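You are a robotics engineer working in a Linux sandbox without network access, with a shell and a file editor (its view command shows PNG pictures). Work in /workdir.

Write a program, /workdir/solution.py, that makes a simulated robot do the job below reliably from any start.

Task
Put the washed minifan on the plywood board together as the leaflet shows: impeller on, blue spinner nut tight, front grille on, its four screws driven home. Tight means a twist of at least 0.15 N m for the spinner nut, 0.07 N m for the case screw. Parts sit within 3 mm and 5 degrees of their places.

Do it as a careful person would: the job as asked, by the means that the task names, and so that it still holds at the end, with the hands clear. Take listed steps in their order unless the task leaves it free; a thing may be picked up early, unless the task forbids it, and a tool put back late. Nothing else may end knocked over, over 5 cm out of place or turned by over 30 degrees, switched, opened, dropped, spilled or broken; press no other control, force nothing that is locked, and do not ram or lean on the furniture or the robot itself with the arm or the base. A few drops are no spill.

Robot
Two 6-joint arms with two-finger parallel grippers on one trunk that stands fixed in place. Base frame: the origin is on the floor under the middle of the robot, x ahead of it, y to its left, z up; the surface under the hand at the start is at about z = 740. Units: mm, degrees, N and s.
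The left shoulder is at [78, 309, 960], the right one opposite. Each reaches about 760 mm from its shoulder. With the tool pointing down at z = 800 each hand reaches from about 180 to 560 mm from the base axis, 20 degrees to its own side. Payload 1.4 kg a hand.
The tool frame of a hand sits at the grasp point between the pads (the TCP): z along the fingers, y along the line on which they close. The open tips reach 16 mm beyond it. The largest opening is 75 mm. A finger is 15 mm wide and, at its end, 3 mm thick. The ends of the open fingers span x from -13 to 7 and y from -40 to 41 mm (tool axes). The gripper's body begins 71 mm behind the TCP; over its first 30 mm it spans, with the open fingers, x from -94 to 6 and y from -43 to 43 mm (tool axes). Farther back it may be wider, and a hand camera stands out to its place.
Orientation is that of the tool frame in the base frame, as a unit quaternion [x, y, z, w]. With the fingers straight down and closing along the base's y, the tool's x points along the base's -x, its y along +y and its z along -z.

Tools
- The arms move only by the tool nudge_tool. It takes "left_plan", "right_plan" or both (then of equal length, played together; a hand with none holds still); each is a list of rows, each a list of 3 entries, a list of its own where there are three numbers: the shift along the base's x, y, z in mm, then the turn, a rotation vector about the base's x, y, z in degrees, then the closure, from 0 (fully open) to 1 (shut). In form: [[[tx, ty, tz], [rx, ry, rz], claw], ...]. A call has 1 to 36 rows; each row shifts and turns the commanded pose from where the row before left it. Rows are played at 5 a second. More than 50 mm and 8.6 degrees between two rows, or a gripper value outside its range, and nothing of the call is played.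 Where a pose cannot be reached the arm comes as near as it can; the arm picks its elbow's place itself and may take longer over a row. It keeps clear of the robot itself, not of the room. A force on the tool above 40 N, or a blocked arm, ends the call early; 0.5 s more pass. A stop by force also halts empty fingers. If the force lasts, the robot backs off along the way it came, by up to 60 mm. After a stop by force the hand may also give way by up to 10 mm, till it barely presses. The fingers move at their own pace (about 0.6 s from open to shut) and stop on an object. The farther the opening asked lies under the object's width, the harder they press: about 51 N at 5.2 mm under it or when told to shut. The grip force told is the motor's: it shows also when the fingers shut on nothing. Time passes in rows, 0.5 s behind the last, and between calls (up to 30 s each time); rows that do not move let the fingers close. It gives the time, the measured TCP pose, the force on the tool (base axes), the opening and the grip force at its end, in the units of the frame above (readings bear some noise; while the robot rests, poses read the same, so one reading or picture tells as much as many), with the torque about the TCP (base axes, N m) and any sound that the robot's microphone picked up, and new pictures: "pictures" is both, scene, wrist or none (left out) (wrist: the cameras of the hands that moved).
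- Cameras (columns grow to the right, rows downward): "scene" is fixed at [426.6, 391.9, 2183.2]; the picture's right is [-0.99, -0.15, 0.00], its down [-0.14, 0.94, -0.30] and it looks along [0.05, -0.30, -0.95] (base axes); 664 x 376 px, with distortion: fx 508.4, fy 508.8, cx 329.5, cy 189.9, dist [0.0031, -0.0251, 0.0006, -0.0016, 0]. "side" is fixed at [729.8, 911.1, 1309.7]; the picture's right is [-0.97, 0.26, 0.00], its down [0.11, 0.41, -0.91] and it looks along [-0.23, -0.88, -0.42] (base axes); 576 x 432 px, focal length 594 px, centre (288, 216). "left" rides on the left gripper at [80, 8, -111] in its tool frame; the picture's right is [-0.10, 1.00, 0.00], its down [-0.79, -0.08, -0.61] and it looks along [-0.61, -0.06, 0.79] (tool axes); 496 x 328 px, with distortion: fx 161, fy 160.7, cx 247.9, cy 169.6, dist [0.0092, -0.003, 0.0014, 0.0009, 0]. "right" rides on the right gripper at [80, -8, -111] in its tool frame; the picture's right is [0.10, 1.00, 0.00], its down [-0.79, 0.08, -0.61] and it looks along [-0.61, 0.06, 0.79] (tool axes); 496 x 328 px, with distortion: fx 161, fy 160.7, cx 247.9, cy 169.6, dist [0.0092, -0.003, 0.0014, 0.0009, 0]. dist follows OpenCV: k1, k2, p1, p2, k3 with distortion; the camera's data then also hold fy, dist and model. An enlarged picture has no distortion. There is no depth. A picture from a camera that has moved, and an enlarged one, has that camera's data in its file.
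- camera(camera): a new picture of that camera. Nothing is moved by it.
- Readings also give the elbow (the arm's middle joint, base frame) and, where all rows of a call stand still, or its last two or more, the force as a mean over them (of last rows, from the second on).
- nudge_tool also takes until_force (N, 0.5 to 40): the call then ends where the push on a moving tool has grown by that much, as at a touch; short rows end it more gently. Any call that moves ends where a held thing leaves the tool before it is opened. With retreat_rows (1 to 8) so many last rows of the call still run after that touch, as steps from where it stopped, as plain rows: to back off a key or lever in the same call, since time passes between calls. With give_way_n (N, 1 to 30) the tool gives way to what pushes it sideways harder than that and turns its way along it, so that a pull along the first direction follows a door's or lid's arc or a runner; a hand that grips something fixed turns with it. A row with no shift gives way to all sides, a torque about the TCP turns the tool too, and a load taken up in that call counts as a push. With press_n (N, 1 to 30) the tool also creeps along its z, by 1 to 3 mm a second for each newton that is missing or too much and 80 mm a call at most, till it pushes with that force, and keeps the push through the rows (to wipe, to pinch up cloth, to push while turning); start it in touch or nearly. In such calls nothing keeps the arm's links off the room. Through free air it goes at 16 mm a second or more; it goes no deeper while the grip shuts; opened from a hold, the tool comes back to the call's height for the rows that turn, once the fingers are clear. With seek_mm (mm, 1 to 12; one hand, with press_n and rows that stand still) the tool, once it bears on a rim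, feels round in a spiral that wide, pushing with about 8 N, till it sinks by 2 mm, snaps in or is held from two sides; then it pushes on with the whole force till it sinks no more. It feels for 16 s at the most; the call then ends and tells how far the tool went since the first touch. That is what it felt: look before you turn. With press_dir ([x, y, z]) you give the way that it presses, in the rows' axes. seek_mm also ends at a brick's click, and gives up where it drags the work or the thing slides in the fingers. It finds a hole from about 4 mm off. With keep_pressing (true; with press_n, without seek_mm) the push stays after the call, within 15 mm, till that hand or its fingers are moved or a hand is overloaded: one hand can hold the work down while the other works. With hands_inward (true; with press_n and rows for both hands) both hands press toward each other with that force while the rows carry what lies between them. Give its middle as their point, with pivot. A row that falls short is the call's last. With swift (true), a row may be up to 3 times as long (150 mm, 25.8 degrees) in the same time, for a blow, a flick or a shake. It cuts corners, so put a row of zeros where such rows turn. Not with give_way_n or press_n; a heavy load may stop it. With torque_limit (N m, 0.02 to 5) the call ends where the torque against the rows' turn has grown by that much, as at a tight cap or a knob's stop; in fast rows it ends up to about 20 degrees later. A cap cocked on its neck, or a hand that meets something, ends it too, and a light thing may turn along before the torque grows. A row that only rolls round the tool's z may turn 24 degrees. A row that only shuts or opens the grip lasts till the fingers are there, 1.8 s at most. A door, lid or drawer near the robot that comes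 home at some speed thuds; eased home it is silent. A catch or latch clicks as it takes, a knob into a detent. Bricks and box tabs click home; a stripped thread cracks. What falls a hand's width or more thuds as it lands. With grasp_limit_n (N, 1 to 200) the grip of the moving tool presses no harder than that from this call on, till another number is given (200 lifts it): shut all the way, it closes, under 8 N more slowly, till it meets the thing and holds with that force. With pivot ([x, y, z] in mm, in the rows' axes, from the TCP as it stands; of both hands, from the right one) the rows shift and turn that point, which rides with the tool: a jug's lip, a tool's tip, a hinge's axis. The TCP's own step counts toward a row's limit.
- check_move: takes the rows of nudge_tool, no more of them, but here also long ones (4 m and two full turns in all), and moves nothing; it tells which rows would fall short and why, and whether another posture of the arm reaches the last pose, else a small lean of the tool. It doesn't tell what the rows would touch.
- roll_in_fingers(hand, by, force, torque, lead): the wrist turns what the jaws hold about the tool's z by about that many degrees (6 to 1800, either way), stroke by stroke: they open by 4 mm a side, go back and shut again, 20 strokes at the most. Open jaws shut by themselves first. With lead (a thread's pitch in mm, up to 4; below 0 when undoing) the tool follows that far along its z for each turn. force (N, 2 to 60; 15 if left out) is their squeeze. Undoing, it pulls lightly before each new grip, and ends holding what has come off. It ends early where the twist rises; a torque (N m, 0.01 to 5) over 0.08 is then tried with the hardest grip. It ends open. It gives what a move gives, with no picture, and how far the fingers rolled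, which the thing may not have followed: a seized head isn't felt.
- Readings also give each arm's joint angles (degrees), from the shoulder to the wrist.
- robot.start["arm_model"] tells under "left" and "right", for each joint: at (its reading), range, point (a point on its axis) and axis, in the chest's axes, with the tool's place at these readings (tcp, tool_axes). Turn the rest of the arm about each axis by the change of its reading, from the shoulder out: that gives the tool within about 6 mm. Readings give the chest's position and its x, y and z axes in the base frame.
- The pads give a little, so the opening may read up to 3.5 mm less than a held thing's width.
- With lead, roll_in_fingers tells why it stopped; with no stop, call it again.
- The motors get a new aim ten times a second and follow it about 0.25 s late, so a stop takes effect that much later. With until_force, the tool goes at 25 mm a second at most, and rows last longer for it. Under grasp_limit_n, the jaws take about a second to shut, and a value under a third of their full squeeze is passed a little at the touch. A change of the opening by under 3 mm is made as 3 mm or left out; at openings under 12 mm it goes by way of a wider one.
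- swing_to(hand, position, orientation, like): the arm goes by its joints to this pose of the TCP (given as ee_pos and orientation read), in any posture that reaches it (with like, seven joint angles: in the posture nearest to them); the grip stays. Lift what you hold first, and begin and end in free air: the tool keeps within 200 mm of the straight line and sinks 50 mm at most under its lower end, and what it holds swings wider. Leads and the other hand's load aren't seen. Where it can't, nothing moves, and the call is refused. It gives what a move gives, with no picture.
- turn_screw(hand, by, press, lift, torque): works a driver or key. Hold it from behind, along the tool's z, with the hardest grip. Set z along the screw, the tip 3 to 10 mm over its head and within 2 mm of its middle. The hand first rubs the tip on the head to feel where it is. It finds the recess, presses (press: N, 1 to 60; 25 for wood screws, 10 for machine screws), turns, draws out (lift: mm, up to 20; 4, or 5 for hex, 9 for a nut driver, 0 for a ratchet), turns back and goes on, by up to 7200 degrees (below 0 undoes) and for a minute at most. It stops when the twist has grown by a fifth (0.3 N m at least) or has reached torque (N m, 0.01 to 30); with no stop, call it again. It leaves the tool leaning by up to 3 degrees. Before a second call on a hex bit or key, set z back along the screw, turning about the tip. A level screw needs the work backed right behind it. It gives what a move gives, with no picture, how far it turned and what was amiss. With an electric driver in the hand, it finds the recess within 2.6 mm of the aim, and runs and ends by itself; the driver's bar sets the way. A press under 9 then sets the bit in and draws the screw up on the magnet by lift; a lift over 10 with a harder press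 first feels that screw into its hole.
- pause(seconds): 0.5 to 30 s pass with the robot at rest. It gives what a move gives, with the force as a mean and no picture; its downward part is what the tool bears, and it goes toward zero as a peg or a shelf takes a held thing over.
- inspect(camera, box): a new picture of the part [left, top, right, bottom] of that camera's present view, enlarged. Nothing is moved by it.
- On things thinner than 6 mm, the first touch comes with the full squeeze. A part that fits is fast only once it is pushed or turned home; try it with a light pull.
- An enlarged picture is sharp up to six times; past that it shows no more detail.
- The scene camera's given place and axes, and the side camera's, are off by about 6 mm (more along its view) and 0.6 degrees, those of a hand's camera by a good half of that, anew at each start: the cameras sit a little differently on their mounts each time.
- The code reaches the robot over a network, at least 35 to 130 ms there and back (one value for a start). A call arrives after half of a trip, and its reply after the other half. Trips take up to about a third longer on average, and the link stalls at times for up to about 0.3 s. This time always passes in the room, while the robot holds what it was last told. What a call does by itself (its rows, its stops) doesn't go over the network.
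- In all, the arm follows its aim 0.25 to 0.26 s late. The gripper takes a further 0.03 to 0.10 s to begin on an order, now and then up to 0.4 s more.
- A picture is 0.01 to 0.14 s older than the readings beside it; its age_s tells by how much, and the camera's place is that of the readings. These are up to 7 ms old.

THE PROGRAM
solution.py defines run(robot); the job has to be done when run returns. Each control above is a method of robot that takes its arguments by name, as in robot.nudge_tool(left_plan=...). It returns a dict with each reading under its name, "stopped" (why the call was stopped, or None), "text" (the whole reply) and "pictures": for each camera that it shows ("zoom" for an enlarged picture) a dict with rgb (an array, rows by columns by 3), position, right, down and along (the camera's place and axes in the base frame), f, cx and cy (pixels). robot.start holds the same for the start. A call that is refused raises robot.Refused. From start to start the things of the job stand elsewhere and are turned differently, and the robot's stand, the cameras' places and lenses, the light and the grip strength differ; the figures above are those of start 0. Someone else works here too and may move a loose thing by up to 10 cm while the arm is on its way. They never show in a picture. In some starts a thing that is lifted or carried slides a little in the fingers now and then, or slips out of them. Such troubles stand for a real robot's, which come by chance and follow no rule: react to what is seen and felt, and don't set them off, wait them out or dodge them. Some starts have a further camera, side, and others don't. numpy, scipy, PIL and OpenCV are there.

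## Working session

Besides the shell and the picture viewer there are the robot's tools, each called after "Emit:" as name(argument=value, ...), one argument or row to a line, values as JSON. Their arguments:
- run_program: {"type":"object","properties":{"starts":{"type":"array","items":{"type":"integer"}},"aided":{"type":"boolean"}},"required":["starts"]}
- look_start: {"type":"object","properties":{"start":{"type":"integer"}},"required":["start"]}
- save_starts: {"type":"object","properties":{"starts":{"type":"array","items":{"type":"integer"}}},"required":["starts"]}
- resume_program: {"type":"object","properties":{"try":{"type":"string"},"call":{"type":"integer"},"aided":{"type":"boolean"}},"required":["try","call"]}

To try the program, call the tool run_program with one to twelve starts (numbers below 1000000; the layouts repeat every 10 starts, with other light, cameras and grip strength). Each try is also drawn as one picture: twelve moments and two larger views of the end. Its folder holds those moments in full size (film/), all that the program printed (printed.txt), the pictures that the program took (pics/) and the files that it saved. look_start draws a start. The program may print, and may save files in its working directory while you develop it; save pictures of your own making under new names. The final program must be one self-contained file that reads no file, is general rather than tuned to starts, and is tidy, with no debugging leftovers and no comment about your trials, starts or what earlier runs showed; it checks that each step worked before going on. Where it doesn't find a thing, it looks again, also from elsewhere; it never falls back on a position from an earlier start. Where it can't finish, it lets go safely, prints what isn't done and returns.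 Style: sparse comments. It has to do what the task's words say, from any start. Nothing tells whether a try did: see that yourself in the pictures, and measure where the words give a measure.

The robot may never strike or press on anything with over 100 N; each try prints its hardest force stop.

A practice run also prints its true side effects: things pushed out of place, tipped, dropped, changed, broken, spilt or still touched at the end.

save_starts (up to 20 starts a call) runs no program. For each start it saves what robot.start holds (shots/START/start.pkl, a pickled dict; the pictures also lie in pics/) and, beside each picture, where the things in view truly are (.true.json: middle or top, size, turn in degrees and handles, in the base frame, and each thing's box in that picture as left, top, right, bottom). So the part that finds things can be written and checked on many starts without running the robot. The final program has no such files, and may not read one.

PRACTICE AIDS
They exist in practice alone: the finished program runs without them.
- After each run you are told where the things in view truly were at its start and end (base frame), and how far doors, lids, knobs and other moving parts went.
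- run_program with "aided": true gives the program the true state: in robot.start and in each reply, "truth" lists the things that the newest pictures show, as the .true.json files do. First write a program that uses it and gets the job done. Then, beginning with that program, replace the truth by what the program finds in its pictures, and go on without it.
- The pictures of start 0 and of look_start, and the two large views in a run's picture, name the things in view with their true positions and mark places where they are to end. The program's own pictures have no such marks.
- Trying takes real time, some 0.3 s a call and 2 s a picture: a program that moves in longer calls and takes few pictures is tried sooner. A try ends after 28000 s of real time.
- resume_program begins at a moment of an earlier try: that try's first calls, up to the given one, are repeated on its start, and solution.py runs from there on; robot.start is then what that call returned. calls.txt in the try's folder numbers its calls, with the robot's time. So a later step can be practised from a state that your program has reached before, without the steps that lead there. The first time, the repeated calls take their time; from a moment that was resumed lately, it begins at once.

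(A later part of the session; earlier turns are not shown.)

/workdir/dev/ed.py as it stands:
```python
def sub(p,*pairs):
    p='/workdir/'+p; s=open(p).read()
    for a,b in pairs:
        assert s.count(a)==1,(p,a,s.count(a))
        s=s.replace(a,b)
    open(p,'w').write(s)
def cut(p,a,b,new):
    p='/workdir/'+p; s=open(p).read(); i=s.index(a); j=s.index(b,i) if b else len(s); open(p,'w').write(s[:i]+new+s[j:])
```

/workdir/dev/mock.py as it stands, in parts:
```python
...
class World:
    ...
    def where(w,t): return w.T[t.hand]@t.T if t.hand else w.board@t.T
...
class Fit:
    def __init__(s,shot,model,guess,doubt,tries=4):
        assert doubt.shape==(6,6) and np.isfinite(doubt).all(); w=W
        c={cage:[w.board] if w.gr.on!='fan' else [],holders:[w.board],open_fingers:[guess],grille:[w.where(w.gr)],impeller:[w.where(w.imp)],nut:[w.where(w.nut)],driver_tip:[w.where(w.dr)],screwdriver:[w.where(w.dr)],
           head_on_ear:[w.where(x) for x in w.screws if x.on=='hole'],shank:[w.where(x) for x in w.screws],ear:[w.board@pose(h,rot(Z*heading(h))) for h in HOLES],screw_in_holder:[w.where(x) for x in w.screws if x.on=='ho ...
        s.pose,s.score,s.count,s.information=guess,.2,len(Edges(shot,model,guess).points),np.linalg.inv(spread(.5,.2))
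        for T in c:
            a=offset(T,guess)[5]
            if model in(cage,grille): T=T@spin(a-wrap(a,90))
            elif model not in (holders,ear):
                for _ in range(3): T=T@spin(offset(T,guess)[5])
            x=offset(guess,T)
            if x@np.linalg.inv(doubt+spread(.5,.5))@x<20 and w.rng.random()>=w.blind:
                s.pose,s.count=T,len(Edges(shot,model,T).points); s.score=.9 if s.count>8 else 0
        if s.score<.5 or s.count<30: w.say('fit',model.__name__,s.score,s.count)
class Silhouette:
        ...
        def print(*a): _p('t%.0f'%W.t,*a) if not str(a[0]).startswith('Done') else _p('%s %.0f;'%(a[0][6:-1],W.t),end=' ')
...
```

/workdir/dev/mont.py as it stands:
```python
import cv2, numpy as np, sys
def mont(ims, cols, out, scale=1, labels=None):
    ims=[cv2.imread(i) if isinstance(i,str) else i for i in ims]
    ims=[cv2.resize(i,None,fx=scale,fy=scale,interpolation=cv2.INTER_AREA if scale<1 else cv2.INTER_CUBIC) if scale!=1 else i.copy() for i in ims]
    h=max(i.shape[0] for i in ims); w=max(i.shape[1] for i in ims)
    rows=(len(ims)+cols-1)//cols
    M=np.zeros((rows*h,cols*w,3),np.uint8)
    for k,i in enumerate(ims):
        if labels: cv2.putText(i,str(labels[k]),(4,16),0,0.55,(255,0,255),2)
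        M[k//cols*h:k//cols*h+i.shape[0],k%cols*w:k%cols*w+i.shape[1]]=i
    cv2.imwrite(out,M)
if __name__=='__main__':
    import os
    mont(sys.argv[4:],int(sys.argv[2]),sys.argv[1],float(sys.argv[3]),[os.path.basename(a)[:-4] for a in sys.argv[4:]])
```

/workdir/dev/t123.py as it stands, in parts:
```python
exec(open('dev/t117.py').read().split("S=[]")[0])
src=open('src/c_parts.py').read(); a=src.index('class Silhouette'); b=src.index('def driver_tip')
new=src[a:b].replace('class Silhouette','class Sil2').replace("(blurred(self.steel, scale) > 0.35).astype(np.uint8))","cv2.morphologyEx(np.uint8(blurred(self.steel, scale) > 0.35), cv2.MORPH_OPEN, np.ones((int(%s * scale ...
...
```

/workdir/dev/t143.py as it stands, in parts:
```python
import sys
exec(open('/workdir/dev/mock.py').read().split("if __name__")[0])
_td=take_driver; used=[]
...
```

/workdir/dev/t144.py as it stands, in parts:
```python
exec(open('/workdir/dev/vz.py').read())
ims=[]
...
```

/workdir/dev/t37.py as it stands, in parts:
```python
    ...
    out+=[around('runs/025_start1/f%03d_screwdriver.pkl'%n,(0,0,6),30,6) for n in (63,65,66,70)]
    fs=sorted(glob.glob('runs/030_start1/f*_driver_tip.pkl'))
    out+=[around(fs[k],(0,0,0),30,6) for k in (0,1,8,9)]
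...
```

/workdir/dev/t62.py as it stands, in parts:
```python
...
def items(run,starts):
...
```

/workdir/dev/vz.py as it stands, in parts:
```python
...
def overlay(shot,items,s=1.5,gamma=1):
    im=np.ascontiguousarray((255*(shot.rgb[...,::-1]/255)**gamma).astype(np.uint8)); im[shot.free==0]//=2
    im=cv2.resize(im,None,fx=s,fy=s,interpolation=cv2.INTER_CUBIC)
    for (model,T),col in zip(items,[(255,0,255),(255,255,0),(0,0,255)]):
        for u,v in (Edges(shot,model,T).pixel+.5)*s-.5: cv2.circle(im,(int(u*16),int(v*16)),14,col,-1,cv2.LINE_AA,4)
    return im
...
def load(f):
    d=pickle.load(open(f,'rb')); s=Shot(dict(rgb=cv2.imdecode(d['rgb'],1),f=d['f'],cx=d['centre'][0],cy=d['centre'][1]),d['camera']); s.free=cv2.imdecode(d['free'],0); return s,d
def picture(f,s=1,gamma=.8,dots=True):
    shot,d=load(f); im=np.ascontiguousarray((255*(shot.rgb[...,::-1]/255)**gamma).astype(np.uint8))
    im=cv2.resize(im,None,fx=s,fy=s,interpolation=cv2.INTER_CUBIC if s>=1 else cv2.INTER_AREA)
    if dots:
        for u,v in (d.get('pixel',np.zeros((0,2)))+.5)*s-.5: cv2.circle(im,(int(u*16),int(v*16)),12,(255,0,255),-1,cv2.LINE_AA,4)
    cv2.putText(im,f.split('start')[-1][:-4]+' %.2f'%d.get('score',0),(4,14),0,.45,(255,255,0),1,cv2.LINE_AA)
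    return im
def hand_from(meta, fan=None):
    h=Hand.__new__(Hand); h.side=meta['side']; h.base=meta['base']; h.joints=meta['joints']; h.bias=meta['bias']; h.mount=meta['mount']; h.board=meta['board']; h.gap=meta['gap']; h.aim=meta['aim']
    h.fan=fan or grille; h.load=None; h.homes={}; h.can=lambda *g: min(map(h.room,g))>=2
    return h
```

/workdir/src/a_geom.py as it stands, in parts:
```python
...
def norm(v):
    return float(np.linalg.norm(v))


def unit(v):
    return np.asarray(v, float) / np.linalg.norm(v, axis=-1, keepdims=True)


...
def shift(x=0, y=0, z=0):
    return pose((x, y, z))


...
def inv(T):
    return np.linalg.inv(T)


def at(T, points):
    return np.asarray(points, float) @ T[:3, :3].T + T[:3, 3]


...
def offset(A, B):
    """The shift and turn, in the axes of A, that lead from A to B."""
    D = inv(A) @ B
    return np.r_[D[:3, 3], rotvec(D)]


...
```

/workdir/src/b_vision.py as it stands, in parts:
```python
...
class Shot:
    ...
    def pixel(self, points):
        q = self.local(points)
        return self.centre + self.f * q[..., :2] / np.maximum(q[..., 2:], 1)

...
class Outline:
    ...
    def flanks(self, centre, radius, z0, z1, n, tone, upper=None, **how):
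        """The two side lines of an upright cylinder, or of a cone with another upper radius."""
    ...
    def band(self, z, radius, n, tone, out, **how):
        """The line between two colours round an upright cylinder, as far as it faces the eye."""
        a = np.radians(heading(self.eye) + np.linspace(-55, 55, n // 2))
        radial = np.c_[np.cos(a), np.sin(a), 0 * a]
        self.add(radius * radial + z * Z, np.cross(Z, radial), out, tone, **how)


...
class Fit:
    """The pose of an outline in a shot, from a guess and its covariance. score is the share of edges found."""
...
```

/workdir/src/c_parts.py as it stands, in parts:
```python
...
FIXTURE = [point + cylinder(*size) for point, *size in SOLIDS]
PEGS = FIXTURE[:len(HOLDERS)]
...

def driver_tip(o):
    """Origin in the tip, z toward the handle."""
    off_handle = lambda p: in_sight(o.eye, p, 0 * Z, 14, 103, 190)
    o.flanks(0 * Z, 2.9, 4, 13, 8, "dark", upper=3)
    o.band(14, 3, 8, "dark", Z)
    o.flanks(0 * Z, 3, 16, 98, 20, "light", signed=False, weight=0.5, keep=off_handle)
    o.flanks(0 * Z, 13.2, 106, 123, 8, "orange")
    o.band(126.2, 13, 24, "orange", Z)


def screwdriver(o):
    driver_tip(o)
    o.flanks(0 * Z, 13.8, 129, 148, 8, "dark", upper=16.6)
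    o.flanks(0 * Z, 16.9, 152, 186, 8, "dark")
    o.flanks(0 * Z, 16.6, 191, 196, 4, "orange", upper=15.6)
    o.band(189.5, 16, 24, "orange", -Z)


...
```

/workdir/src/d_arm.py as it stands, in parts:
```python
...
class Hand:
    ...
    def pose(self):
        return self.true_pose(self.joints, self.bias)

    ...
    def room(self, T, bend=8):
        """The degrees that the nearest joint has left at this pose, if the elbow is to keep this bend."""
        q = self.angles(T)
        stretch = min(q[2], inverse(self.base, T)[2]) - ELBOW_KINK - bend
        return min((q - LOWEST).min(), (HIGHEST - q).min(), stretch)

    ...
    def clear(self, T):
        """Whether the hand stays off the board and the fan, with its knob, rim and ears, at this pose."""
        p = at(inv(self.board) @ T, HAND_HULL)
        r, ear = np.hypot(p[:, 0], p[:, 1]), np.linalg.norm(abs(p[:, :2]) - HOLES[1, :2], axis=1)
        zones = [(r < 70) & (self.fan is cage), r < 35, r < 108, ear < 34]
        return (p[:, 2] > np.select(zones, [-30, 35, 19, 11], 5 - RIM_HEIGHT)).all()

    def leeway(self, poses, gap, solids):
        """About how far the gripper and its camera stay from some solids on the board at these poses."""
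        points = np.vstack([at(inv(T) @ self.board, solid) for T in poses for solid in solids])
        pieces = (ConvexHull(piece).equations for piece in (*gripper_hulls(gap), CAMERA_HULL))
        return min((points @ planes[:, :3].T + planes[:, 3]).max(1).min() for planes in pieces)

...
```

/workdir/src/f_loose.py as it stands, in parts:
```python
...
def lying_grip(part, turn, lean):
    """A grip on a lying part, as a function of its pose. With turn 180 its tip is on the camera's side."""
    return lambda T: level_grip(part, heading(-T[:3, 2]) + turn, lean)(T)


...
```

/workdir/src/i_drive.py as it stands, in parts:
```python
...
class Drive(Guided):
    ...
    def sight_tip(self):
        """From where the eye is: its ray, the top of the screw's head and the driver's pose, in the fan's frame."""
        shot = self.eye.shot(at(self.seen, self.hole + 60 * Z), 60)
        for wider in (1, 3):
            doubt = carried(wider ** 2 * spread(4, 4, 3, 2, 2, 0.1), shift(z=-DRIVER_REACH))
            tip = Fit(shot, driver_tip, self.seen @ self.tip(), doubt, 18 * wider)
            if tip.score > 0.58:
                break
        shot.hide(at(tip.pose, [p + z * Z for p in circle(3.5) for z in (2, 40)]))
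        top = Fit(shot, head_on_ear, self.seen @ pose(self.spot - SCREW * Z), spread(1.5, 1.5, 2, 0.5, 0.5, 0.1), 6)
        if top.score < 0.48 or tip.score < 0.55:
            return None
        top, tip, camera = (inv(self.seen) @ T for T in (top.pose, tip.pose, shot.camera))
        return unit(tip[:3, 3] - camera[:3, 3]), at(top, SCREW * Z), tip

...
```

View /workdir/v/a.png

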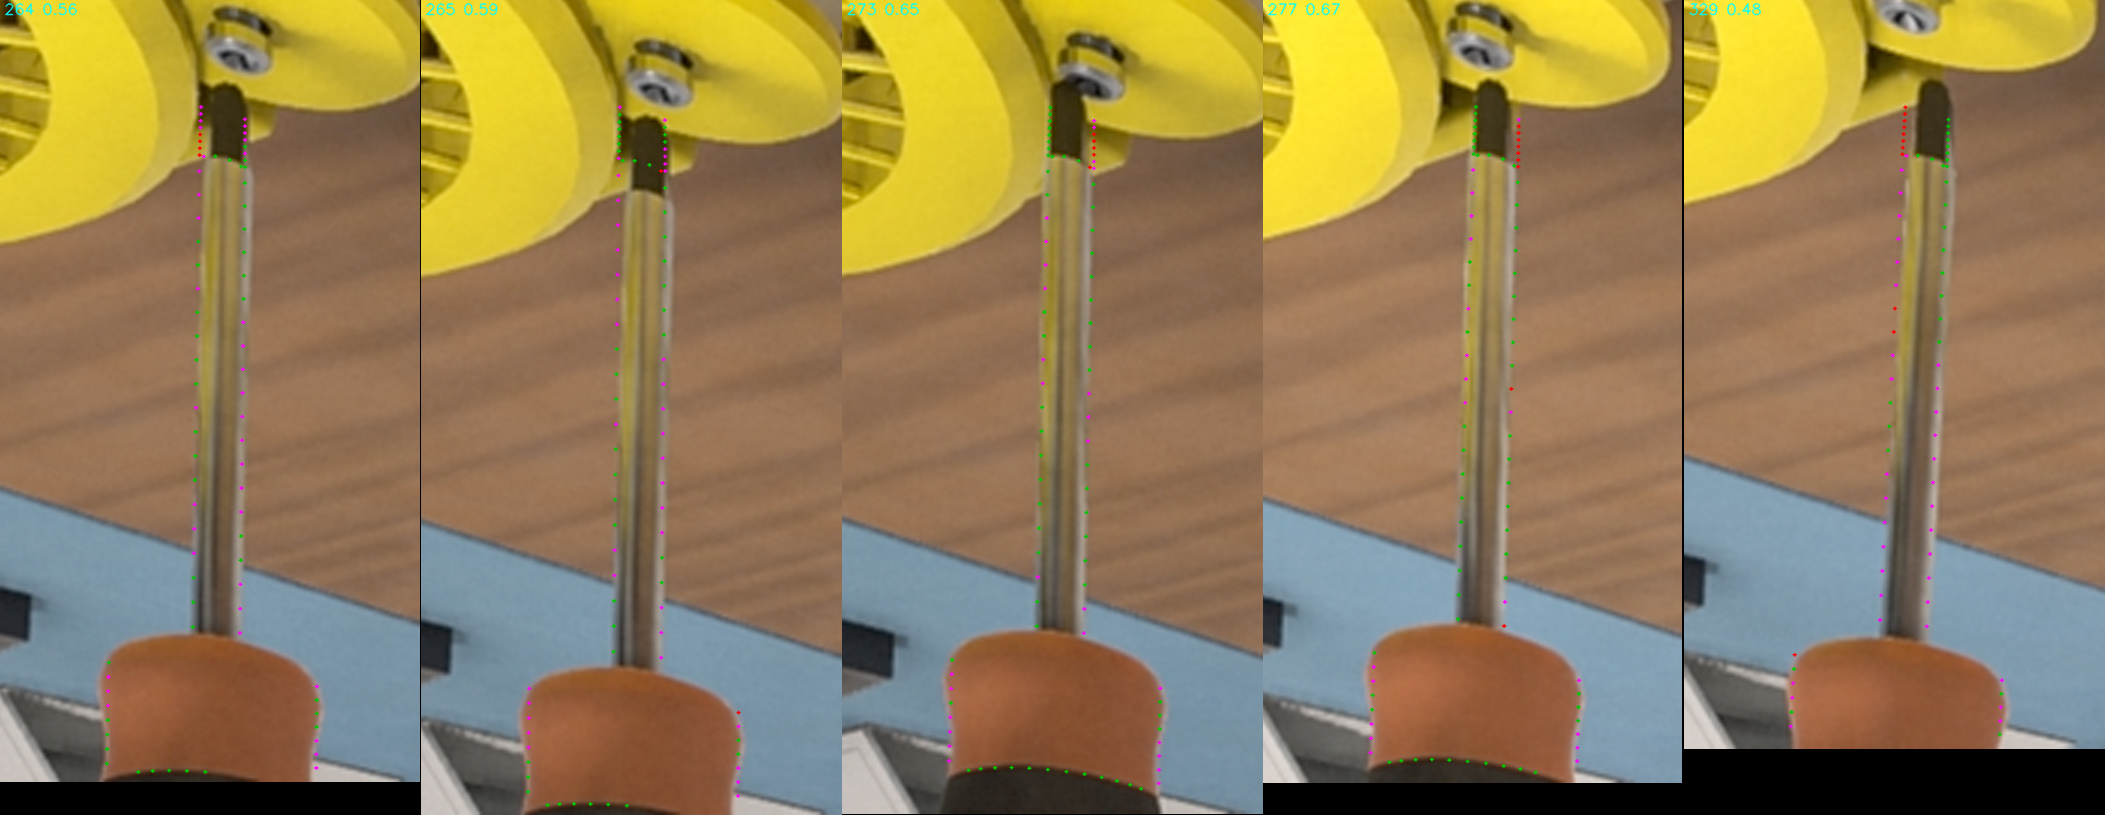

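View /workdir/v/b.png

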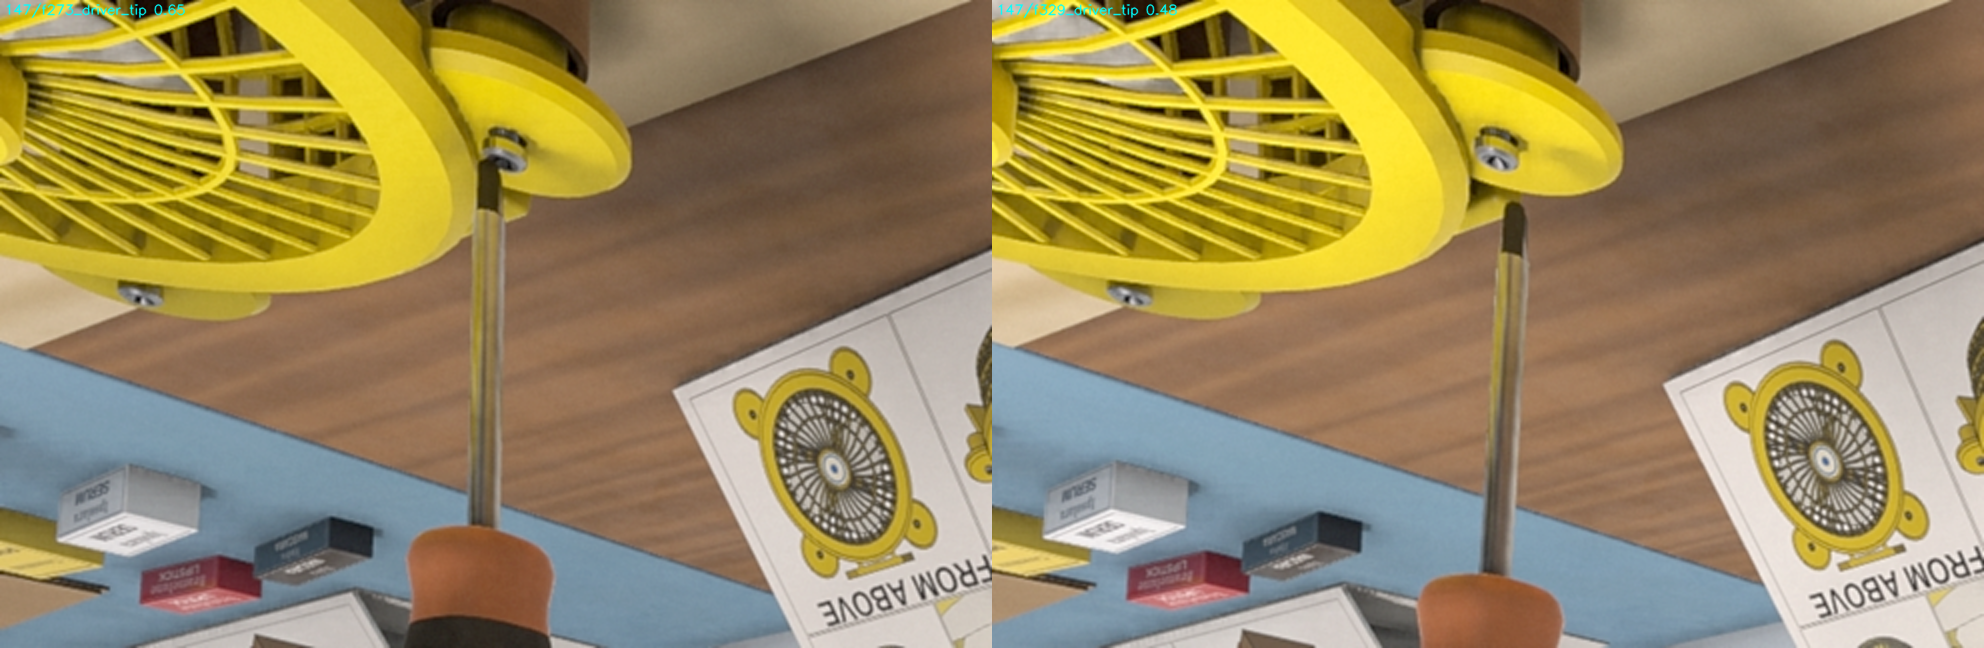

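```bash
cd /workdir; python3 - <<'E'
exec(open('dev/ed.py').read())
sub('src/c_parts.py',('def driver_tip(o):','def driver_tip(o, radius=3.0):'),
('o.flanks(0 * Z, 2.9, 4, 13, 8, "dark", upper=3)','o.flanks(0 * Z, radius - 0.1, 4, 13, 8, "dark", upper=radius)'),
('o.band(14, 3, 8, "dark", Z)','o.band(14, radius, 8, "dark", Z)'),
('def screwdriver(o):','''def slim_tip(o):
    """From some sides the dark part of the cross tip looks narrower than the shaft."""
    driver_tip(o, 2.2)


def screwdriver(o):'''))
E
cat > dev/t145.py <<'E'
exec(open('/workdir/dev/vz.py').read())
from multiprocessing import Pool
def one(f):
    shot,d=load(f)
    if d['tries']!=18: return None
    a,b=(Fit(shot,m,d['guess'],d['doubt'],18) for m in (driver_tip,slim_tip))
    ray=unit(a.pose[:3,3]-shot.camera[:3,3]); side=unit(np.cross(ray,a.pose[:3,2])); up=np.cross(side,ray); w=b.pose[:3,3]-a.pose[:3,3]
    return f,a.score,b.score,a.merit,b.merit,w@side,w@up,a.pose,b.pose
G=[sorted(glob.glob('runs/056_start147/f*_driver_tip.pkl'))[50::2]]+[sorted(glob.glob(r+'/f*_driver_tip.pkl'))[::11] for r in sorted(glob.glob('runs/039_*'))]
P=Pool(2); A=[]
for fs in G:
    R=[r for r in P.map(one,fs) if r]; A+=R
    if not R: continue
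    v=np.array([r[1:7] for r in R]); k=v[:,3]>v[:,2]
    print(fs[0][5:17],len(v),'slim wins',k.sum(),'score %.2f -> %.2f'%(v[:,0].mean(),np.where(k,v[:,1],v[:,0]).mean()),'min %.2f -> %.2f'%(v[:,0].min(),np.where(k,v[:,1],v[:,0]).min()),'side',np.sort(abs(v[k,4])).round(1)[::-1][:8],'up max %.1f'%abs(v[k,5]).max(initial=0))
pickle.dump(A,open('v/slim.pkl','wb'))
ims=[]
W=sorted([r for r in A if r[4]>r[3]],key=lambda r:-np.hypot(r[5],r[6]))
for r in [r for r in W if '056' in r[0]][:4]+[r for r in W if '056' not in r[0]][:12]:
    shot,d=load(r[0]); im=overlay(shot,[(driver_tip,r[7]),(slim_tip,r[8])],5); c=(shot.pixel(at(r[7],10*Z))*5).astype(int); im=np.ascontiguousarray(im[max(c[1]-190,0):c[1]+190,max(c[0]-110,0):c[0]+110]); cv2.putText(im,'%s %.2f %.2f'%(r[0][14:22],r[1],r[2]),(2,14),0,.45,(0,0,255),1,cv2.LINE_AA); ims.append(im)
mont(ims,8,'v/a.png')
E
time OMP_NUM_THREADS=1 python3 dev/t145.py
```

```text
056_start147 46 slim wins 30 score 0.67 -> 0.73 min 0.45 -> 0.62 side [1.2 1.  1.  1.  0.9 0.9 0.9 0.8] up max 0.7
039_start13/ 19 slim wins 6 score 0.68 -> 0.70 min 0.62 -> 0.62 side [0.8 0.6 0.5 0.5 0.4 0.3] up max 0.7
039_start22/ 16 slim wins 3 score 0.75 -> 0.76 min 0.62 -> 0.71 side [0.9 0.8 0.8] up max 0.7
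039_start41/ 16 slim wins 4 score 0.69 -> 0.71 min 0.62 -> 0.65 side [0.8 0.8 0.7 0.4] up max 0.8
039_start45/ 24 slim wins 8 score 0.71 -> 0.72 min 0.64 -> 0.64 side [1.2 1.1 1.  1.  1.  0.9 0.9 0.9] up max 0.4
039_start51/ 21 slim wins 5 score 0.69 -> 0.71 min 0.56 -> 0.65 side [1.1 1.  0.9 0.9 0.8] up max 0.6
039_start60/ 18 slim wins 5 score 0.67 -> 0.68 min 0.51 -> 0.56 side [0.8 0.7 0.7 0.6 0.6] up max 0.7
039_start64/ 23 slim wins 11 score 0.72 -> 0.73 min 0.63 -> 0.67 side [1.  0.9 0.9 0.8 0.8 0.8 0.7 0.7] up max 0.8
039_start66/ 16 slim wins 2 score 0.72 -> 0.72 min 0.65 -> 0.65 side [0.9 0.7] up max 0.5
039_start67/ 18 slim wins 6 score 0.71 -> 0.71 min 0.62 -> 0.63 side [0.7 0.4 0.3 0.3 0.3 0.3] up max 0.8
039_start68/ 19 slim wins 10 score 0.68 -> 0.71 min 0.62 -> 0.64 side [1.  0.9 0.8 0.8 0.8 0.8 0.8 0.8] up max 0.6
039_start69/ 24 slim wins 16 score 0.64 -> 0.70 min 0.55 -> 0.60 side [1.4 1.2 1.1 1.  1.  0.8 0.8 0.8] up max 0.7
real	0m41.637s
user	1m16.321s
sys	0m1.519s
```

View /workdir/v/a.png

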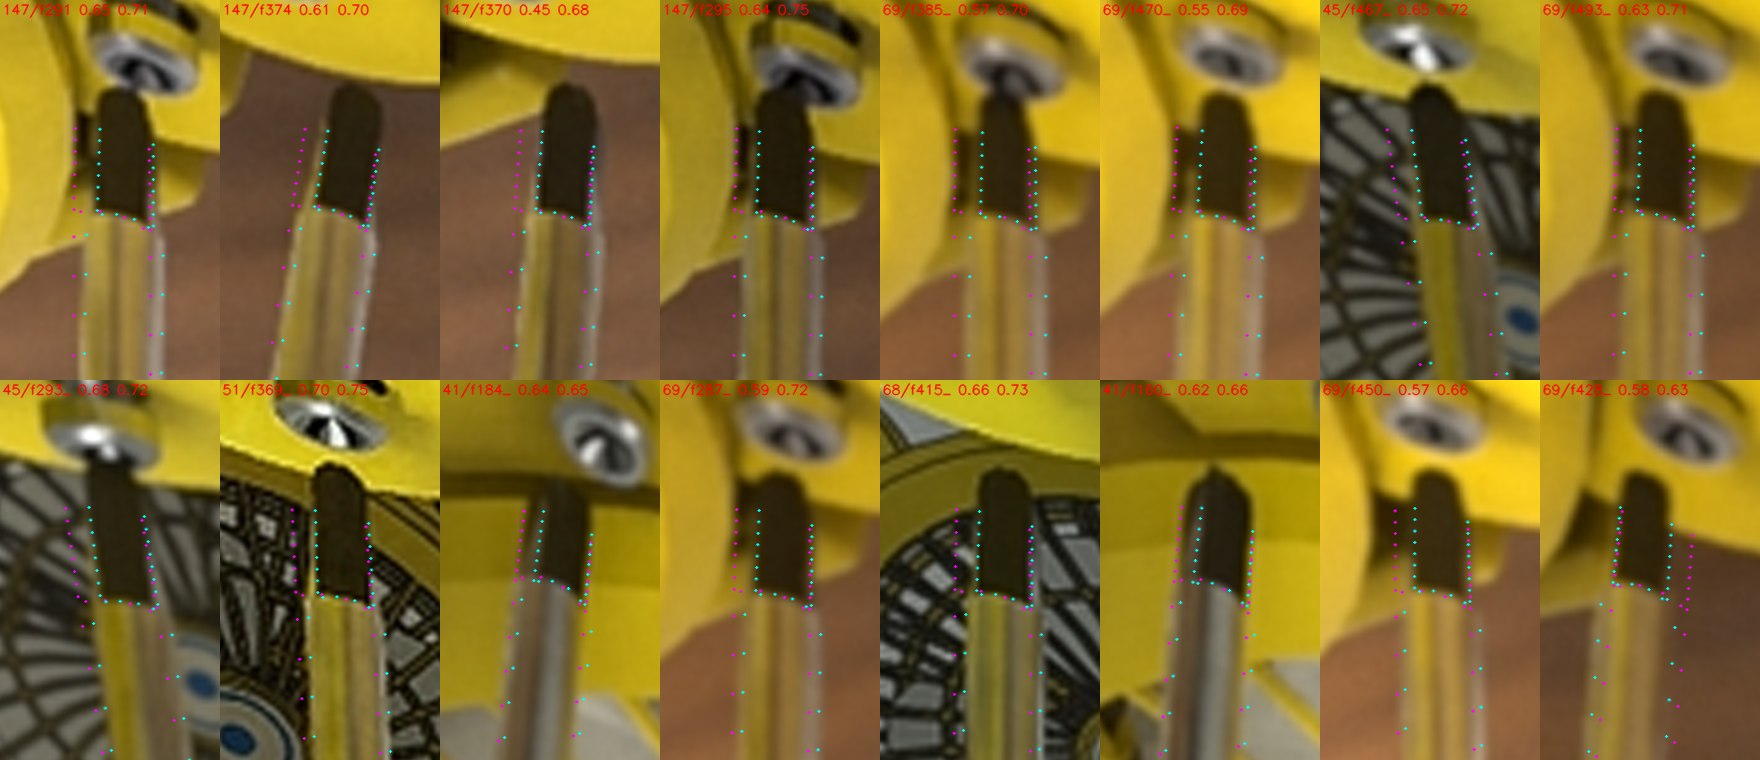

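```bash
cd /workdir; python3 - <<'E'
exec(open('dev/ed.py').read())
sub('src/i_drive.py',('''            tip = Fit(shot, driver_tip, self.seen @ self.tip(), doubt, 18 * wider)
''','''            fits = (Fit(shot, model, self.seen @ self.tip(), doubt, 18 * wider) for model in (driver_tip, slim_tip))
            tip = max(fits, key=lambda fit: fit.merit)
'''))
sub('dev/mock.py',('driver_tip:[w.where(w.dr)],','driver_tip:[w.where(w.dr)],slim_tip:[w.where(w.dr)],'),("        if s.score<.5 or s.count<30:","        s.merit=s.score\n        if s.score<.5 or s.count<30:"))
E
cat src/*.py > solution.py; python3 -m py_compile solution.py; python3 dev/names.py | grep -v "unused local"; export OMP_NUM_THREADS=1
(timeout 100 python3 dev/mock.py "[7,0]" > v/m1.txt 2>&1 & timeout 100 python3 dev/mock.py "[3,14]" "slip=0.15" > v/m2.txt 2>&1; wait); cut -c1-420 v/m1.txt v/m2.txt; diff <(cat old/src_053/*.py) solution.py
```

```text
longest line 136
== start 7
board in reach 43; impeller on 82; spinner nut tight 286; grille on 323; screws in 479; screws driven home 1831; left hand empty 1831; left hand clear 1833; right hand empty 1849; board back 1913; screwdriver back 1920; right hand clear 1923; 
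  sim 1923 s, 1351 calls, 298 pics, cpu 31 board [-1.4  1.4  0.   0.   0.   0. ] driver [-0.1 -1.4 -1.4] [-41.0, -11.0, 0.0, -80.0, -8.5, -8.5, -8.5, -8.5]
== start 0
board in reach 42; impeller on 81; spinner nut tight 287; grille on 324; screws in 499; screws driven home 1815; left hand empty 1815; left hand clear 1817; right hand empty 1830; board back 1892; screwdriver back 1899; right hand clear 1902; 
  sim 1902 s, 1334 calls, 294 pics, cpu 31 board [-1.9  0.5  0.   0.   0.  -0. ] driver [-0.  -1.9 -0.4] [-41.0, -11.0, 0.0, -80.0, -8.5, -8.5, -8.5, -8.5]
== start 3
board in reach 51; impeller on 90; spinner nut tight 294; grille on 329; screws in 483; screws driven home 1836; left hand empty 1836; left hand clear 1837; right hand empty 1854; board back 1924; screwdriver back 1930; right hand clear 1934; 
  sim 1934 s, 1359 calls, 298 pics, cpu 31 board [-1.4  1.   0.   0.   0.  -0. ] driver [-0.  -1.4 -1. ] [-41.0, -11.0, 0.0, -80.0, -8.5, -8.5, -8.5, -8.5]
== start 14
board in reach 43; impeller on 84; spinner nut tight 290; grille on 348; screws in 519; screws driven home 1830; left hand empty 1830; left hand clear 1831; right hand empty 1845; board back 1908; screwdriver back 1915; right hand clear 1918; 
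  sim 1918 s, 1357 calls, 299 pics, cpu 31 board [-0.1 -0.   0.   0.   0.   0.1] driver [-0.  -0.1 -0.4] [-41.0, -11.0, 0.0, -80.0, -8.5, -8.5, -8.5, -8.5]
2c2
< from itertools import chain, cycle, islice, product
---
> from itertools import chain, cycle, islice, product, tee
544c544
< def driver_tip(o):
---
> def driver_tip(o, radius=3.0):
547,548c547,548
<     o.flanks(0 * Z, 2.9, 4, 13, 8, "dark", upper=3)
<     o.band(14, 3, 8, "dark", Z)
---
>     o.flanks(0 * Z, radius - 0.1, 4, 13, 8, "dark", upper=radius)
>     o.band(14, radius, 8, "dark", Z)
553a554,558
> def slim_tip(o):
>     """From some sides the dark part of the cross tip looks narrower than the shaft."""
>     driver_tip(o, 2.2)
> 
> 
672c677
<         self.fan, self.load, self.homes = cage, None, {}
---
>         self.fan, self.load, self.homes, self.missed = cage, None, {}, 0 * Z
1113,1114c1118,1123
< DRIVER = Part("screwdriver", screwdriver, 102, 120, DRIVER_REACH, 34, [0 * Z, 100 * Z, 205 * Z], (Ground.black, 2100, 4), 1,
<               pose((-157, 0, 7), rot(Y * 87.5)), (0, 180), (0.57, 0.6), (0, 0, 3))
---
> DRIVER = Part("screwdriver", screwdriver, 102, 120, DRIVER_REACH, 33, [0 * Z, 100 * Z, 205 * Z], (Ground.black, 2100, 4), 1,
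>               pose((-157, 0, 7), rot(Y * 87.5)), (0, 180), (0.57, 0.6), (0, 0, 3), 58, 4.5)
> DRIVER_BY_SHAFT = [Part("screwdriver", screwdriver, 102, 120, grip, 6, DRIVER.hull, rest=DRIVER.rest, pad=(0, 0, 10), opening=24)
>                    for grip in (60, 22)]
> # The height and slope of the driver's handle: on the board, with the tip on the fan, with the handle on it, all on it.
> DRIVER_RESTS = (16, 3), (40, -27), (88, 32), (115, 3)
1188a1198,1231
> def driver_anyhow(shot, board):
>     """The best fit of a screwdriver however it rests, by the black between the orange ends of its handle."""
>     r, g, b = np.moveaxis(shot.rgb, 2, 0)
>     masks = (r < 1.4 * b) & (r < 0.6 * np.percentile(r, 75)), r > 1.35 * g
>     black, orange = (blurred(np.float32(mask * shot.free), 1.5) for mask in masks)
>     spots = at(board, [[(x, y, -RIM_HEIGHT)] for x in range(-220, 360, 5) for y in range(-200, 200, 5)])
> 
>     def placed(T):
>         share = lambda image, ys, zs: sample(image, shot.pixel(spots + at(T, list(product([0], ys, zs))))).mean(1)
>         merit = share(black, (-8, 8), (137, 178)) * (1 - share(black, (-24, 24), [160]))
>         merit *= share(orange, (-6, 6), [114]) * (0.5 + share(orange, (-8, 8), [198]))
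>         return merit.max(), pose(spots[merit.argmax(), 0]) @ T
> 
>     fits, doubt = [], carried(spread(8, 8, 8, 5, 5, 0.1), pose(-DRIVER.grip))
>     for height, slope in DRIVER_RESTS:
>         ways = (spin(a) @ pose(height * Z, rot(Y * (90 - slope))) @ pose(-DRIVER.grip) for a in range(0, 360, 10))
>         fits.append(Fit(shot, screwdriver, max(map(placed, ways), key=lambda item: item[0])[1], doubt, 18))
>     return max(fits, key=lambda fit: fit.merit)
> 
> 
> def is_propped(place):
>     return any(z > -5 and np.hypot(x, y) < 140 for x, y, z in at(place, DRIVER.hull))
> 
> 
> def driver_on_fan(shot, board):
>     """Yields the fit of a screwdriver that has fallen so that it leans on the fan or lies on it."""
>     fit = driver_anyhow(shot, board)
>     place, ray = inv(board) @ fit.pose, shot.camera[:3, 3] - at(fit.pose, DRIVER.grip)
>     if fit.score > 0.68 and fit.count > 70 and is_propped(place):
>         sunk = max(0, *(ground_under(p) + 4 - p[2] for p in at(place, DRIVER.hull)))  # one picture tells little of the depth
>         fit.pose = pose(sunk * ray / ray[2]) @ fit.pose
>         yield fit
> 
> 
1191a1235
>     may_lean = part is DRIVER and part.name in hand.homes
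1197a1242,1243
>         if may_lean:
>             places += [(inv(hand.board) @ fit.pose @ inv(part.rest), 5, 2) for fit in driver_on_fan(hand.shot(), hand.board)]
1202c1248,1251
<             fit = best_turn(hand.shot(point, 1.2 * part.radius + 30), part, hand.board @ place, (aside, aside, height, tilt, tilt, turn))
---
>             shot = hand.shot(point, 1.2 * part.radius + 30)
>             fit = best_turn(shot, part, hand.board @ place, (aside, aside, height, tilt, tilt, turn))
>             if may_lean and fit.score < 0.7:
>                 fit = next(driver_on_fan(shot, hand.board), fit)
1237a1287,1292
> def only_hidden(hand, part, seen):
>     """Whether a part that does not show from beside its grip is still there: a stray screw, or the driver once found there anew."""
>     again, hand.missed = norm(at(seen, part.middle) - hand.missed) < 8, at(seen, part.middle)
>     return part.model is None or part is SET_SCREW or (again and part.name == DRIVER.name)
> 
> 
1241c1296
<     if closer is None and part.model and part is not SET_SCREW:  # from here a stray screw may be hidden
---
>     if closer is None and not only_hidden(hand, part, seen):
1381a1437,1442
> def elbow_room(part, place):
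>     """How much farther than it needs to a lying part stays from the fan and the pegs."""
>     p = at(place, np.linspace(part.hull[0], part.hull[-1], 12))[:, :2]
>     return min(np.hypot(*p.T).min() - 140, np.linalg.norm(p[:, None] - HOLDERS[:, :2], axis=2).min() - 55)
> 
> 
1387,1389c1448
<         p = at(place, np.linspace(part.hull[0], part.hull[-1], 12))[:, :2]
<         free = (abs(p) < BOARD_SIZE / 2 - 5).all() and np.hypot(*p.T).min() > 140
<         if free and np.linalg.norm(p[:, None] - HOLDERS[:, :2], axis=2).min() > 55:
---
>         if (abs(at(place, part.hull)[:, :2]) < BOARD_SIZE / 2 - 5).all() and elbow_room(part, place) > 0:
1839c1898,1899
<             tip = Fit(shot, driver_tip, self.seen @ self.tip(), doubt, 18 * wider)
---
>             fits = (Fit(shot, model, self.seen @ self.tip(), doubt, 18 * wider) for model in (driver_tip, slim_tip))
>             tip = max(fits, key=lambda fit: fit.merit)
1955a2016,2032
> def take_driver(hand, part, seen, grip):
>     """Takes the screwdriver up, and draws it out level if it has fallen under the fan's rim or ears."""
>     points, ways = at(inv(hand.board) @ seen, np.linspace(0 * Z, DRIVER.hull[-1], 21)), [0 * Z]
>     low = points[points[:, 2] < -50]
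>     room = lambda way: min(np.hypot(*(low + way - p).T[:2]).min(initial=np.inf) - radius for p, radius, *_ in SOLIDS[len(PEGS):])
>     while room(ways[-1]) < 25 and len(ways) < 12:
>         ways.append(max(ways[-1] + circle(10), key=room))
>     if not take(hand, part, seen, grip, 200):
>         return False
>     hand.move(*(kept_off_trunk(pose(hand.board[:3, :3] @ way) @ hand.pose) for way in ways[1:]), pace=(5, 4))
>     return True
> 
> 
> def gets_at(hand, part, grip):
>     return hand.leeway([grip, shift(z=35) @ grip], part.opening, FIXTURE[len(PEGS):]) > 0 and comes_down(hand, grip)
> 
> 
1959,1965c2036,2043
<     grips = [lying_grip(DRIVER, turn, lean) for lean in (0, 20, -10, 35, -20, 45) for turn in (0, 180)]
<     grips = sorted((grip for grip in grips if comes_down(hand, grip(seen))), key=lambda grip: off_trunk(grip(seen)) < 30)
<     for place in chain(places, crosswise) if grips else ():
<         for grip in (grip for grip in grips if comes_down(hand, grip(hand.board @ place))):
<             if take(hand, DRIVER, seen, grip):
<                 hand.load.lay(place)
<             return
---
>     for part, choice in zip((DRIVER, *DRIVER_BY_SHAFT), tee(chain(places, crosswise), 3)):
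>         grips = [lying_grip(part, turn, lean) for lean in (0, 20, -10, 35, -20, 45) for turn in (0, 180)]
>         grips = sorted((grip for grip in grips if gets_at(hand, part, grip(seen))), key=lambda grip: off_trunk(grip(seen)) < 30)
>         for place in choice if grips else ():
>             for grip in (grip for grip in grips if comes_down(hand, hand.board @ place @ inv(seen) @ grip(seen))):
>                 if take_driver(hand, part, seen, grip):
>                     hand.load.lay(place)
>                 return
1971c2049
<     for _ in range(6):
---
>     for attempt in range(8):
1973,1975c2051,2055
<         if hand.room(DRIVING_GRIP(seen)) <= 5 or not comes_down(hand, DRIVING_GRIP(seen)):
<             move_driver(hand, seen, free_places(hand, DRIVER, inv(hand.board) @ seen, DRIVING_GRIP))
<         elif take(hand, DRIVER, seen, DRIVING_GRIP, 200):
---
>         place, grip = inv(hand.board) @ seen, DRIVING_GRIP(seen)
>         cramped = is_propped(place) or elbow_room(DRIVER, place) < -12 - 4 * attempt
>         if cramped or hand.room(grip) <= 5 or not gets_at(hand, DRIVER, grip):
>             move_driver(hand, seen, free_places(hand, DRIVER, place, DRIVING_GRIP))
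>         elif take_driver(hand, DRIVER, seen, DRIVING_GRIP):
```

```bash
cd /workdir; python3 - <<'E'
exec(open('/workdir/dev/vz.py').read())
fs=[f for f in sorted(glob.glob('runs/056_start154/f*_screwdriver.pkl')) if pickle.load(open(f,'rb'))['tries']==9][::2]
fs=[f for f in fs if norm(at(inv(load(f)[1]['meta']['board'])@load(f)[1]['guess'],157*Z)[:2]-(120,-50))<60]
mont([picture(f,0.9,dots=False) for f in fs[:12]],4,'/workdir/v/a.png')
E
```

```text
(no output)
```

View /workdir/v/a.png

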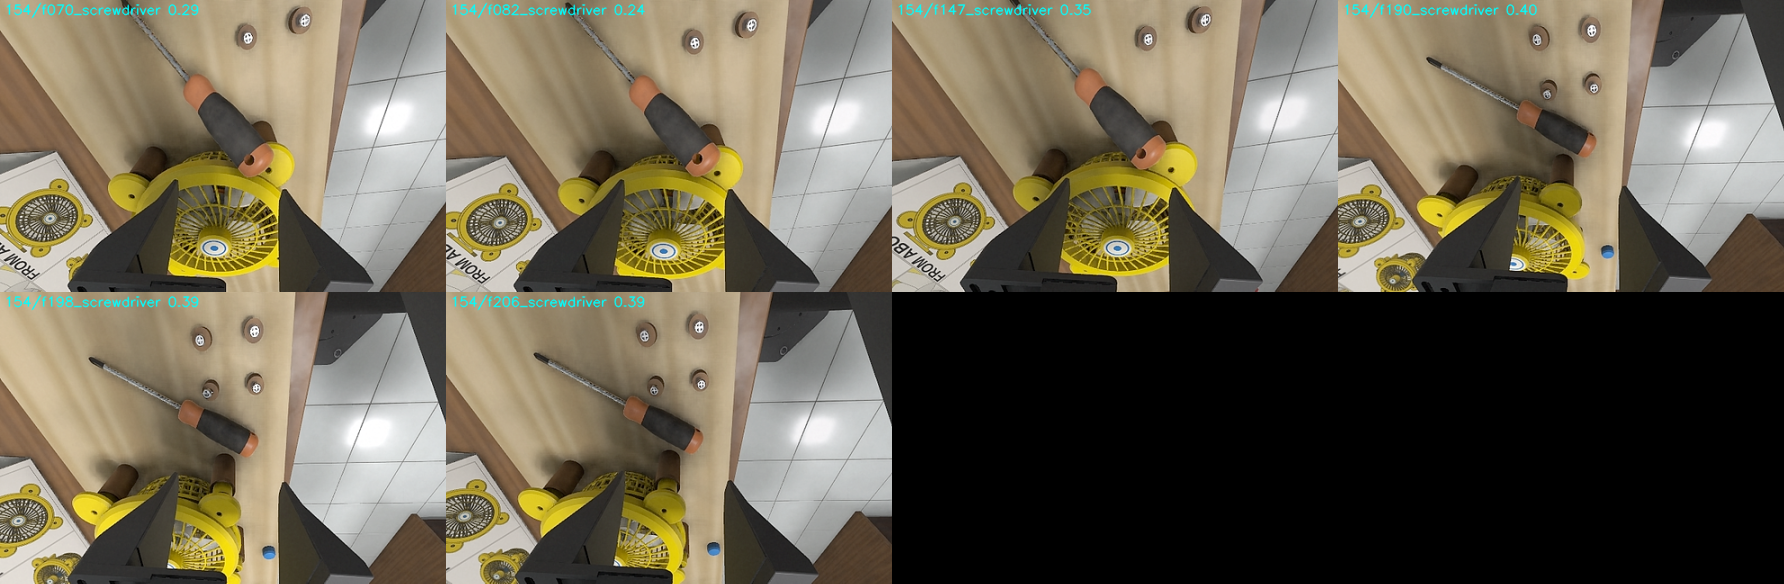

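```bash
cd /workdir; awk '/^#568 /,/^#602 /' runs/056_start154/log.txt | grep -v "^   " | cut -c1-175 | head -24; python3 - <<'E'
exec(open('/workdir/dev/vz.py').read())
fs=[f for f in sorted(glob.glob('runs/056_start154/f19[0-9]_screwdriver.pkl'))]
D={f:load(f)[1] for f in fs}
for f,d in D.items():
    if d['tries']==3:
        h=hand_from(d['meta']); seen=d['guess']; print(f,d['score'],(inv(h.board)@h.pose).round(2)[:3])
        for lean in (0,20,-10,35,-20,45):
            for turn in (0,180):
                g=lying_grip(DRIVER,turn,lean)(seen); print(lean,turn,'lee %.1f'%h.leeway([g,shift(z=35)@g],58,FIXTURE[4:]),'up %.1f'%h.leeway([shift(z=z)@g for z in (0,20,40,60,80,100)],58,FIXTURE[4:]),h.clear(g),'pegs %.1f'%h.leeway([g],20,PEGS),'room %.0f'%h.room(g),'d %.0f'%norm(offset(h.pose,g)[3:]))
        break
E
```

```text
#568 _dtravel_drop t536.1 r at [119.84 -40.38 175.6 ] err [-0.04 -0.22  0.34] [ 0.17  0.08 -0.3 ] F [ 0.1 -0.4 -1.2] M [0.0, 0.03, 0.0] gap 57.6 0.0  
>> DROPPED at row 12 of 23 [(array([162.15, -33.94, -74.33]), 59, 79)]
#571 travel t539.8 r at [239.7  -50.45 161.64] err [0.17 1.14 1.31] [0.09 0.12 0.3 ] F [ 0.8 -0.5 -0.4] M [0.0, 0.0, 0.0] gap 74.5 0.0  
#575 travel t543.9 r at [140.88 -99.57  78.59] err [-2.49  1.51 -0.06] [ 0.31  0.05 -0.23] F [-1.  -0.5  0.6] M [0.0, 0.0, 0.03] gap 74.5 0.0  
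>> search t544 screwdriver [ 360.93 -128.27  762.71] on board [161.96 -38.03 -78.63] 106.3184339423333 [('cross scr', [([364.0, -131.0, 767.0], -70.0, 79)])]
#580 travel t550.8 r at [131.97 -81.73 -35.38] err [ 0.12 -0.68  3.07] [0.38 0.36 0.15] F [-0.7  0.1  0.5] M [-0.01, 0.02, 0.03] gap 57.6 0.1  
#582 seize t552.1 r at [132.3  -80.73 -53.75] err [2.1  0.39 2.84] [ 0.43  0.66 -0.19] F [-2.3  0.4  3.7] M [-0.12, 0.06, -0.01] gap 57.6 0.2  
#583 lower t553.4 r at [130.4  -85.41 -56.97] err [ 0.13  5.06 13.68] [ 2.95  1.9  -0.76] F [ 2.6 -4.1 20. ] M [-0.65, 0.34, 0.27] gap 57.4 0.0  
>> seize t553 screwdriver False 57.4 None
>> take_driver t553 157.0 False 57.4 ends [ 219.85   45.81  103.5  -122.7 ] [(array([162.15, -33.94, -74.33]), 59, 79)]
#586 travel t558.4 r at [242.17 -43.21 147.58] err [  3.67  -4.76 -14.59] [ 1.9  -3.11  0.31] F [-1.2 -0.8 -1.4] M [0.02, 0.02, 0.0] gap 74.5 0.0  
#587 settle t559.3 r at [240.14 -49.8  161.01] err [0.37 0.44 0.61] [0.23 0.04 0.77] F [-1.1 -1.8 -0.6] M [0.04, -0.03, 0.0] gap 74.5 0.1  
#591 travel t563.4 r at [144.92 -97.33  78.27] err [-2.77 -3.17 -0.06] [-0.32  0.43 -0.34] F [-0.5 -0.8  0.1] M [-0.04, 0.02, 0.0] gap 74.5 0.0  
>> search t563 screwdriver [ 360.65 -128.02  762.78] on board [161.94 -38.41 -78.56] 106.24940994914796 [('cross scr', [([364.0, -131.0, 767.0], -70.0, 79)])]
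#596 travel t570.1 r at [130.74 -82.01 -36.98] err [ 0.83 -0.02  1.32] [-0.4   0.08  0.23] F [-0.4  0.4  0.1] M [0.0, 0.0, 0.02] gap 57.4 0.0  
#598 seize t571.4 r at [132.43 -81.79 -54.08] err [1.1  1.41 0.68] [-0.53  0.31 -0.19] F [-1.1 -0.3  0.1] M [-0.02, -0.02, 0.0] gap 57.4 0.1  
#599 lower t572.7 r at [128.33 -88.15 -58.64] err [-0.67  8.77 10.12] [ 2.23  1.67 -0.74] F [ 0.5 -0.3 12.8] M [-0.5, 0.25, 0.04] gap 57.4 0.1  
>> seize t573 screwdriver False 57.4 None
>> take_driver t573 157.0 False 57.4 ends [ 219.94   45.36  103.38 -123.  ] [(array([162.15, -33.94, -74.33]), 59, 79)]
#602 travel t577.6 r at [245.11 -43.58 151.8 ] err [  1.47  -6.66 -10.09] [ 1.86 -2.41  0.3 ] F [-0.5 -1.5 -0.1] M [0.01, -0.01, 0.01] gap 74.5 0.1  
runs/056_start154/f192_screwdriver.pkl 0.5715371853381576 [[ -0.53  -0.82  -0.2  131.97]
 [ -0.77   0.57  -0.29 -81.73]
 [  0.35  -0.    -0.94 -35.38]]
0 0 lee -12.0 up -12.0 False pegs 13.7 room 17 d 20
0 180 lee -13.1 up -13.1 False pegs 13.6 room 42 d 180
20 0 lee -15.6 up -15.6 False pegs 16.6 room 7 d 40
20 180 lee -11.7 up -14.3 False pegs 10.4 room 45 d 180
-10 0 lee -1.8 up -2.5 False pegs 9.8 room 21 d 10
-10 180 lee -19.5 up -19.5 False pegs 12.2 room 35 d 180
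35 0 lee -21.0 up -21.0 False pegs 18.1 room -3 d 55
35 180 lee -11.5 up -13.8 False pegs 6.9 room 39 d 180
-20 0 lee 1.7 up -2.1 True pegs 5.8 room 25 d 1
-20 180 lee -21.7 up -21.7 False pegs 11.3 room 28 d 180
45 0 lee -20.5 up -20.5 False pegs 18.5 room -11 d 65
45 180 lee -9.9 up -12.2 False pegs 5.7 room 35 d 180
```

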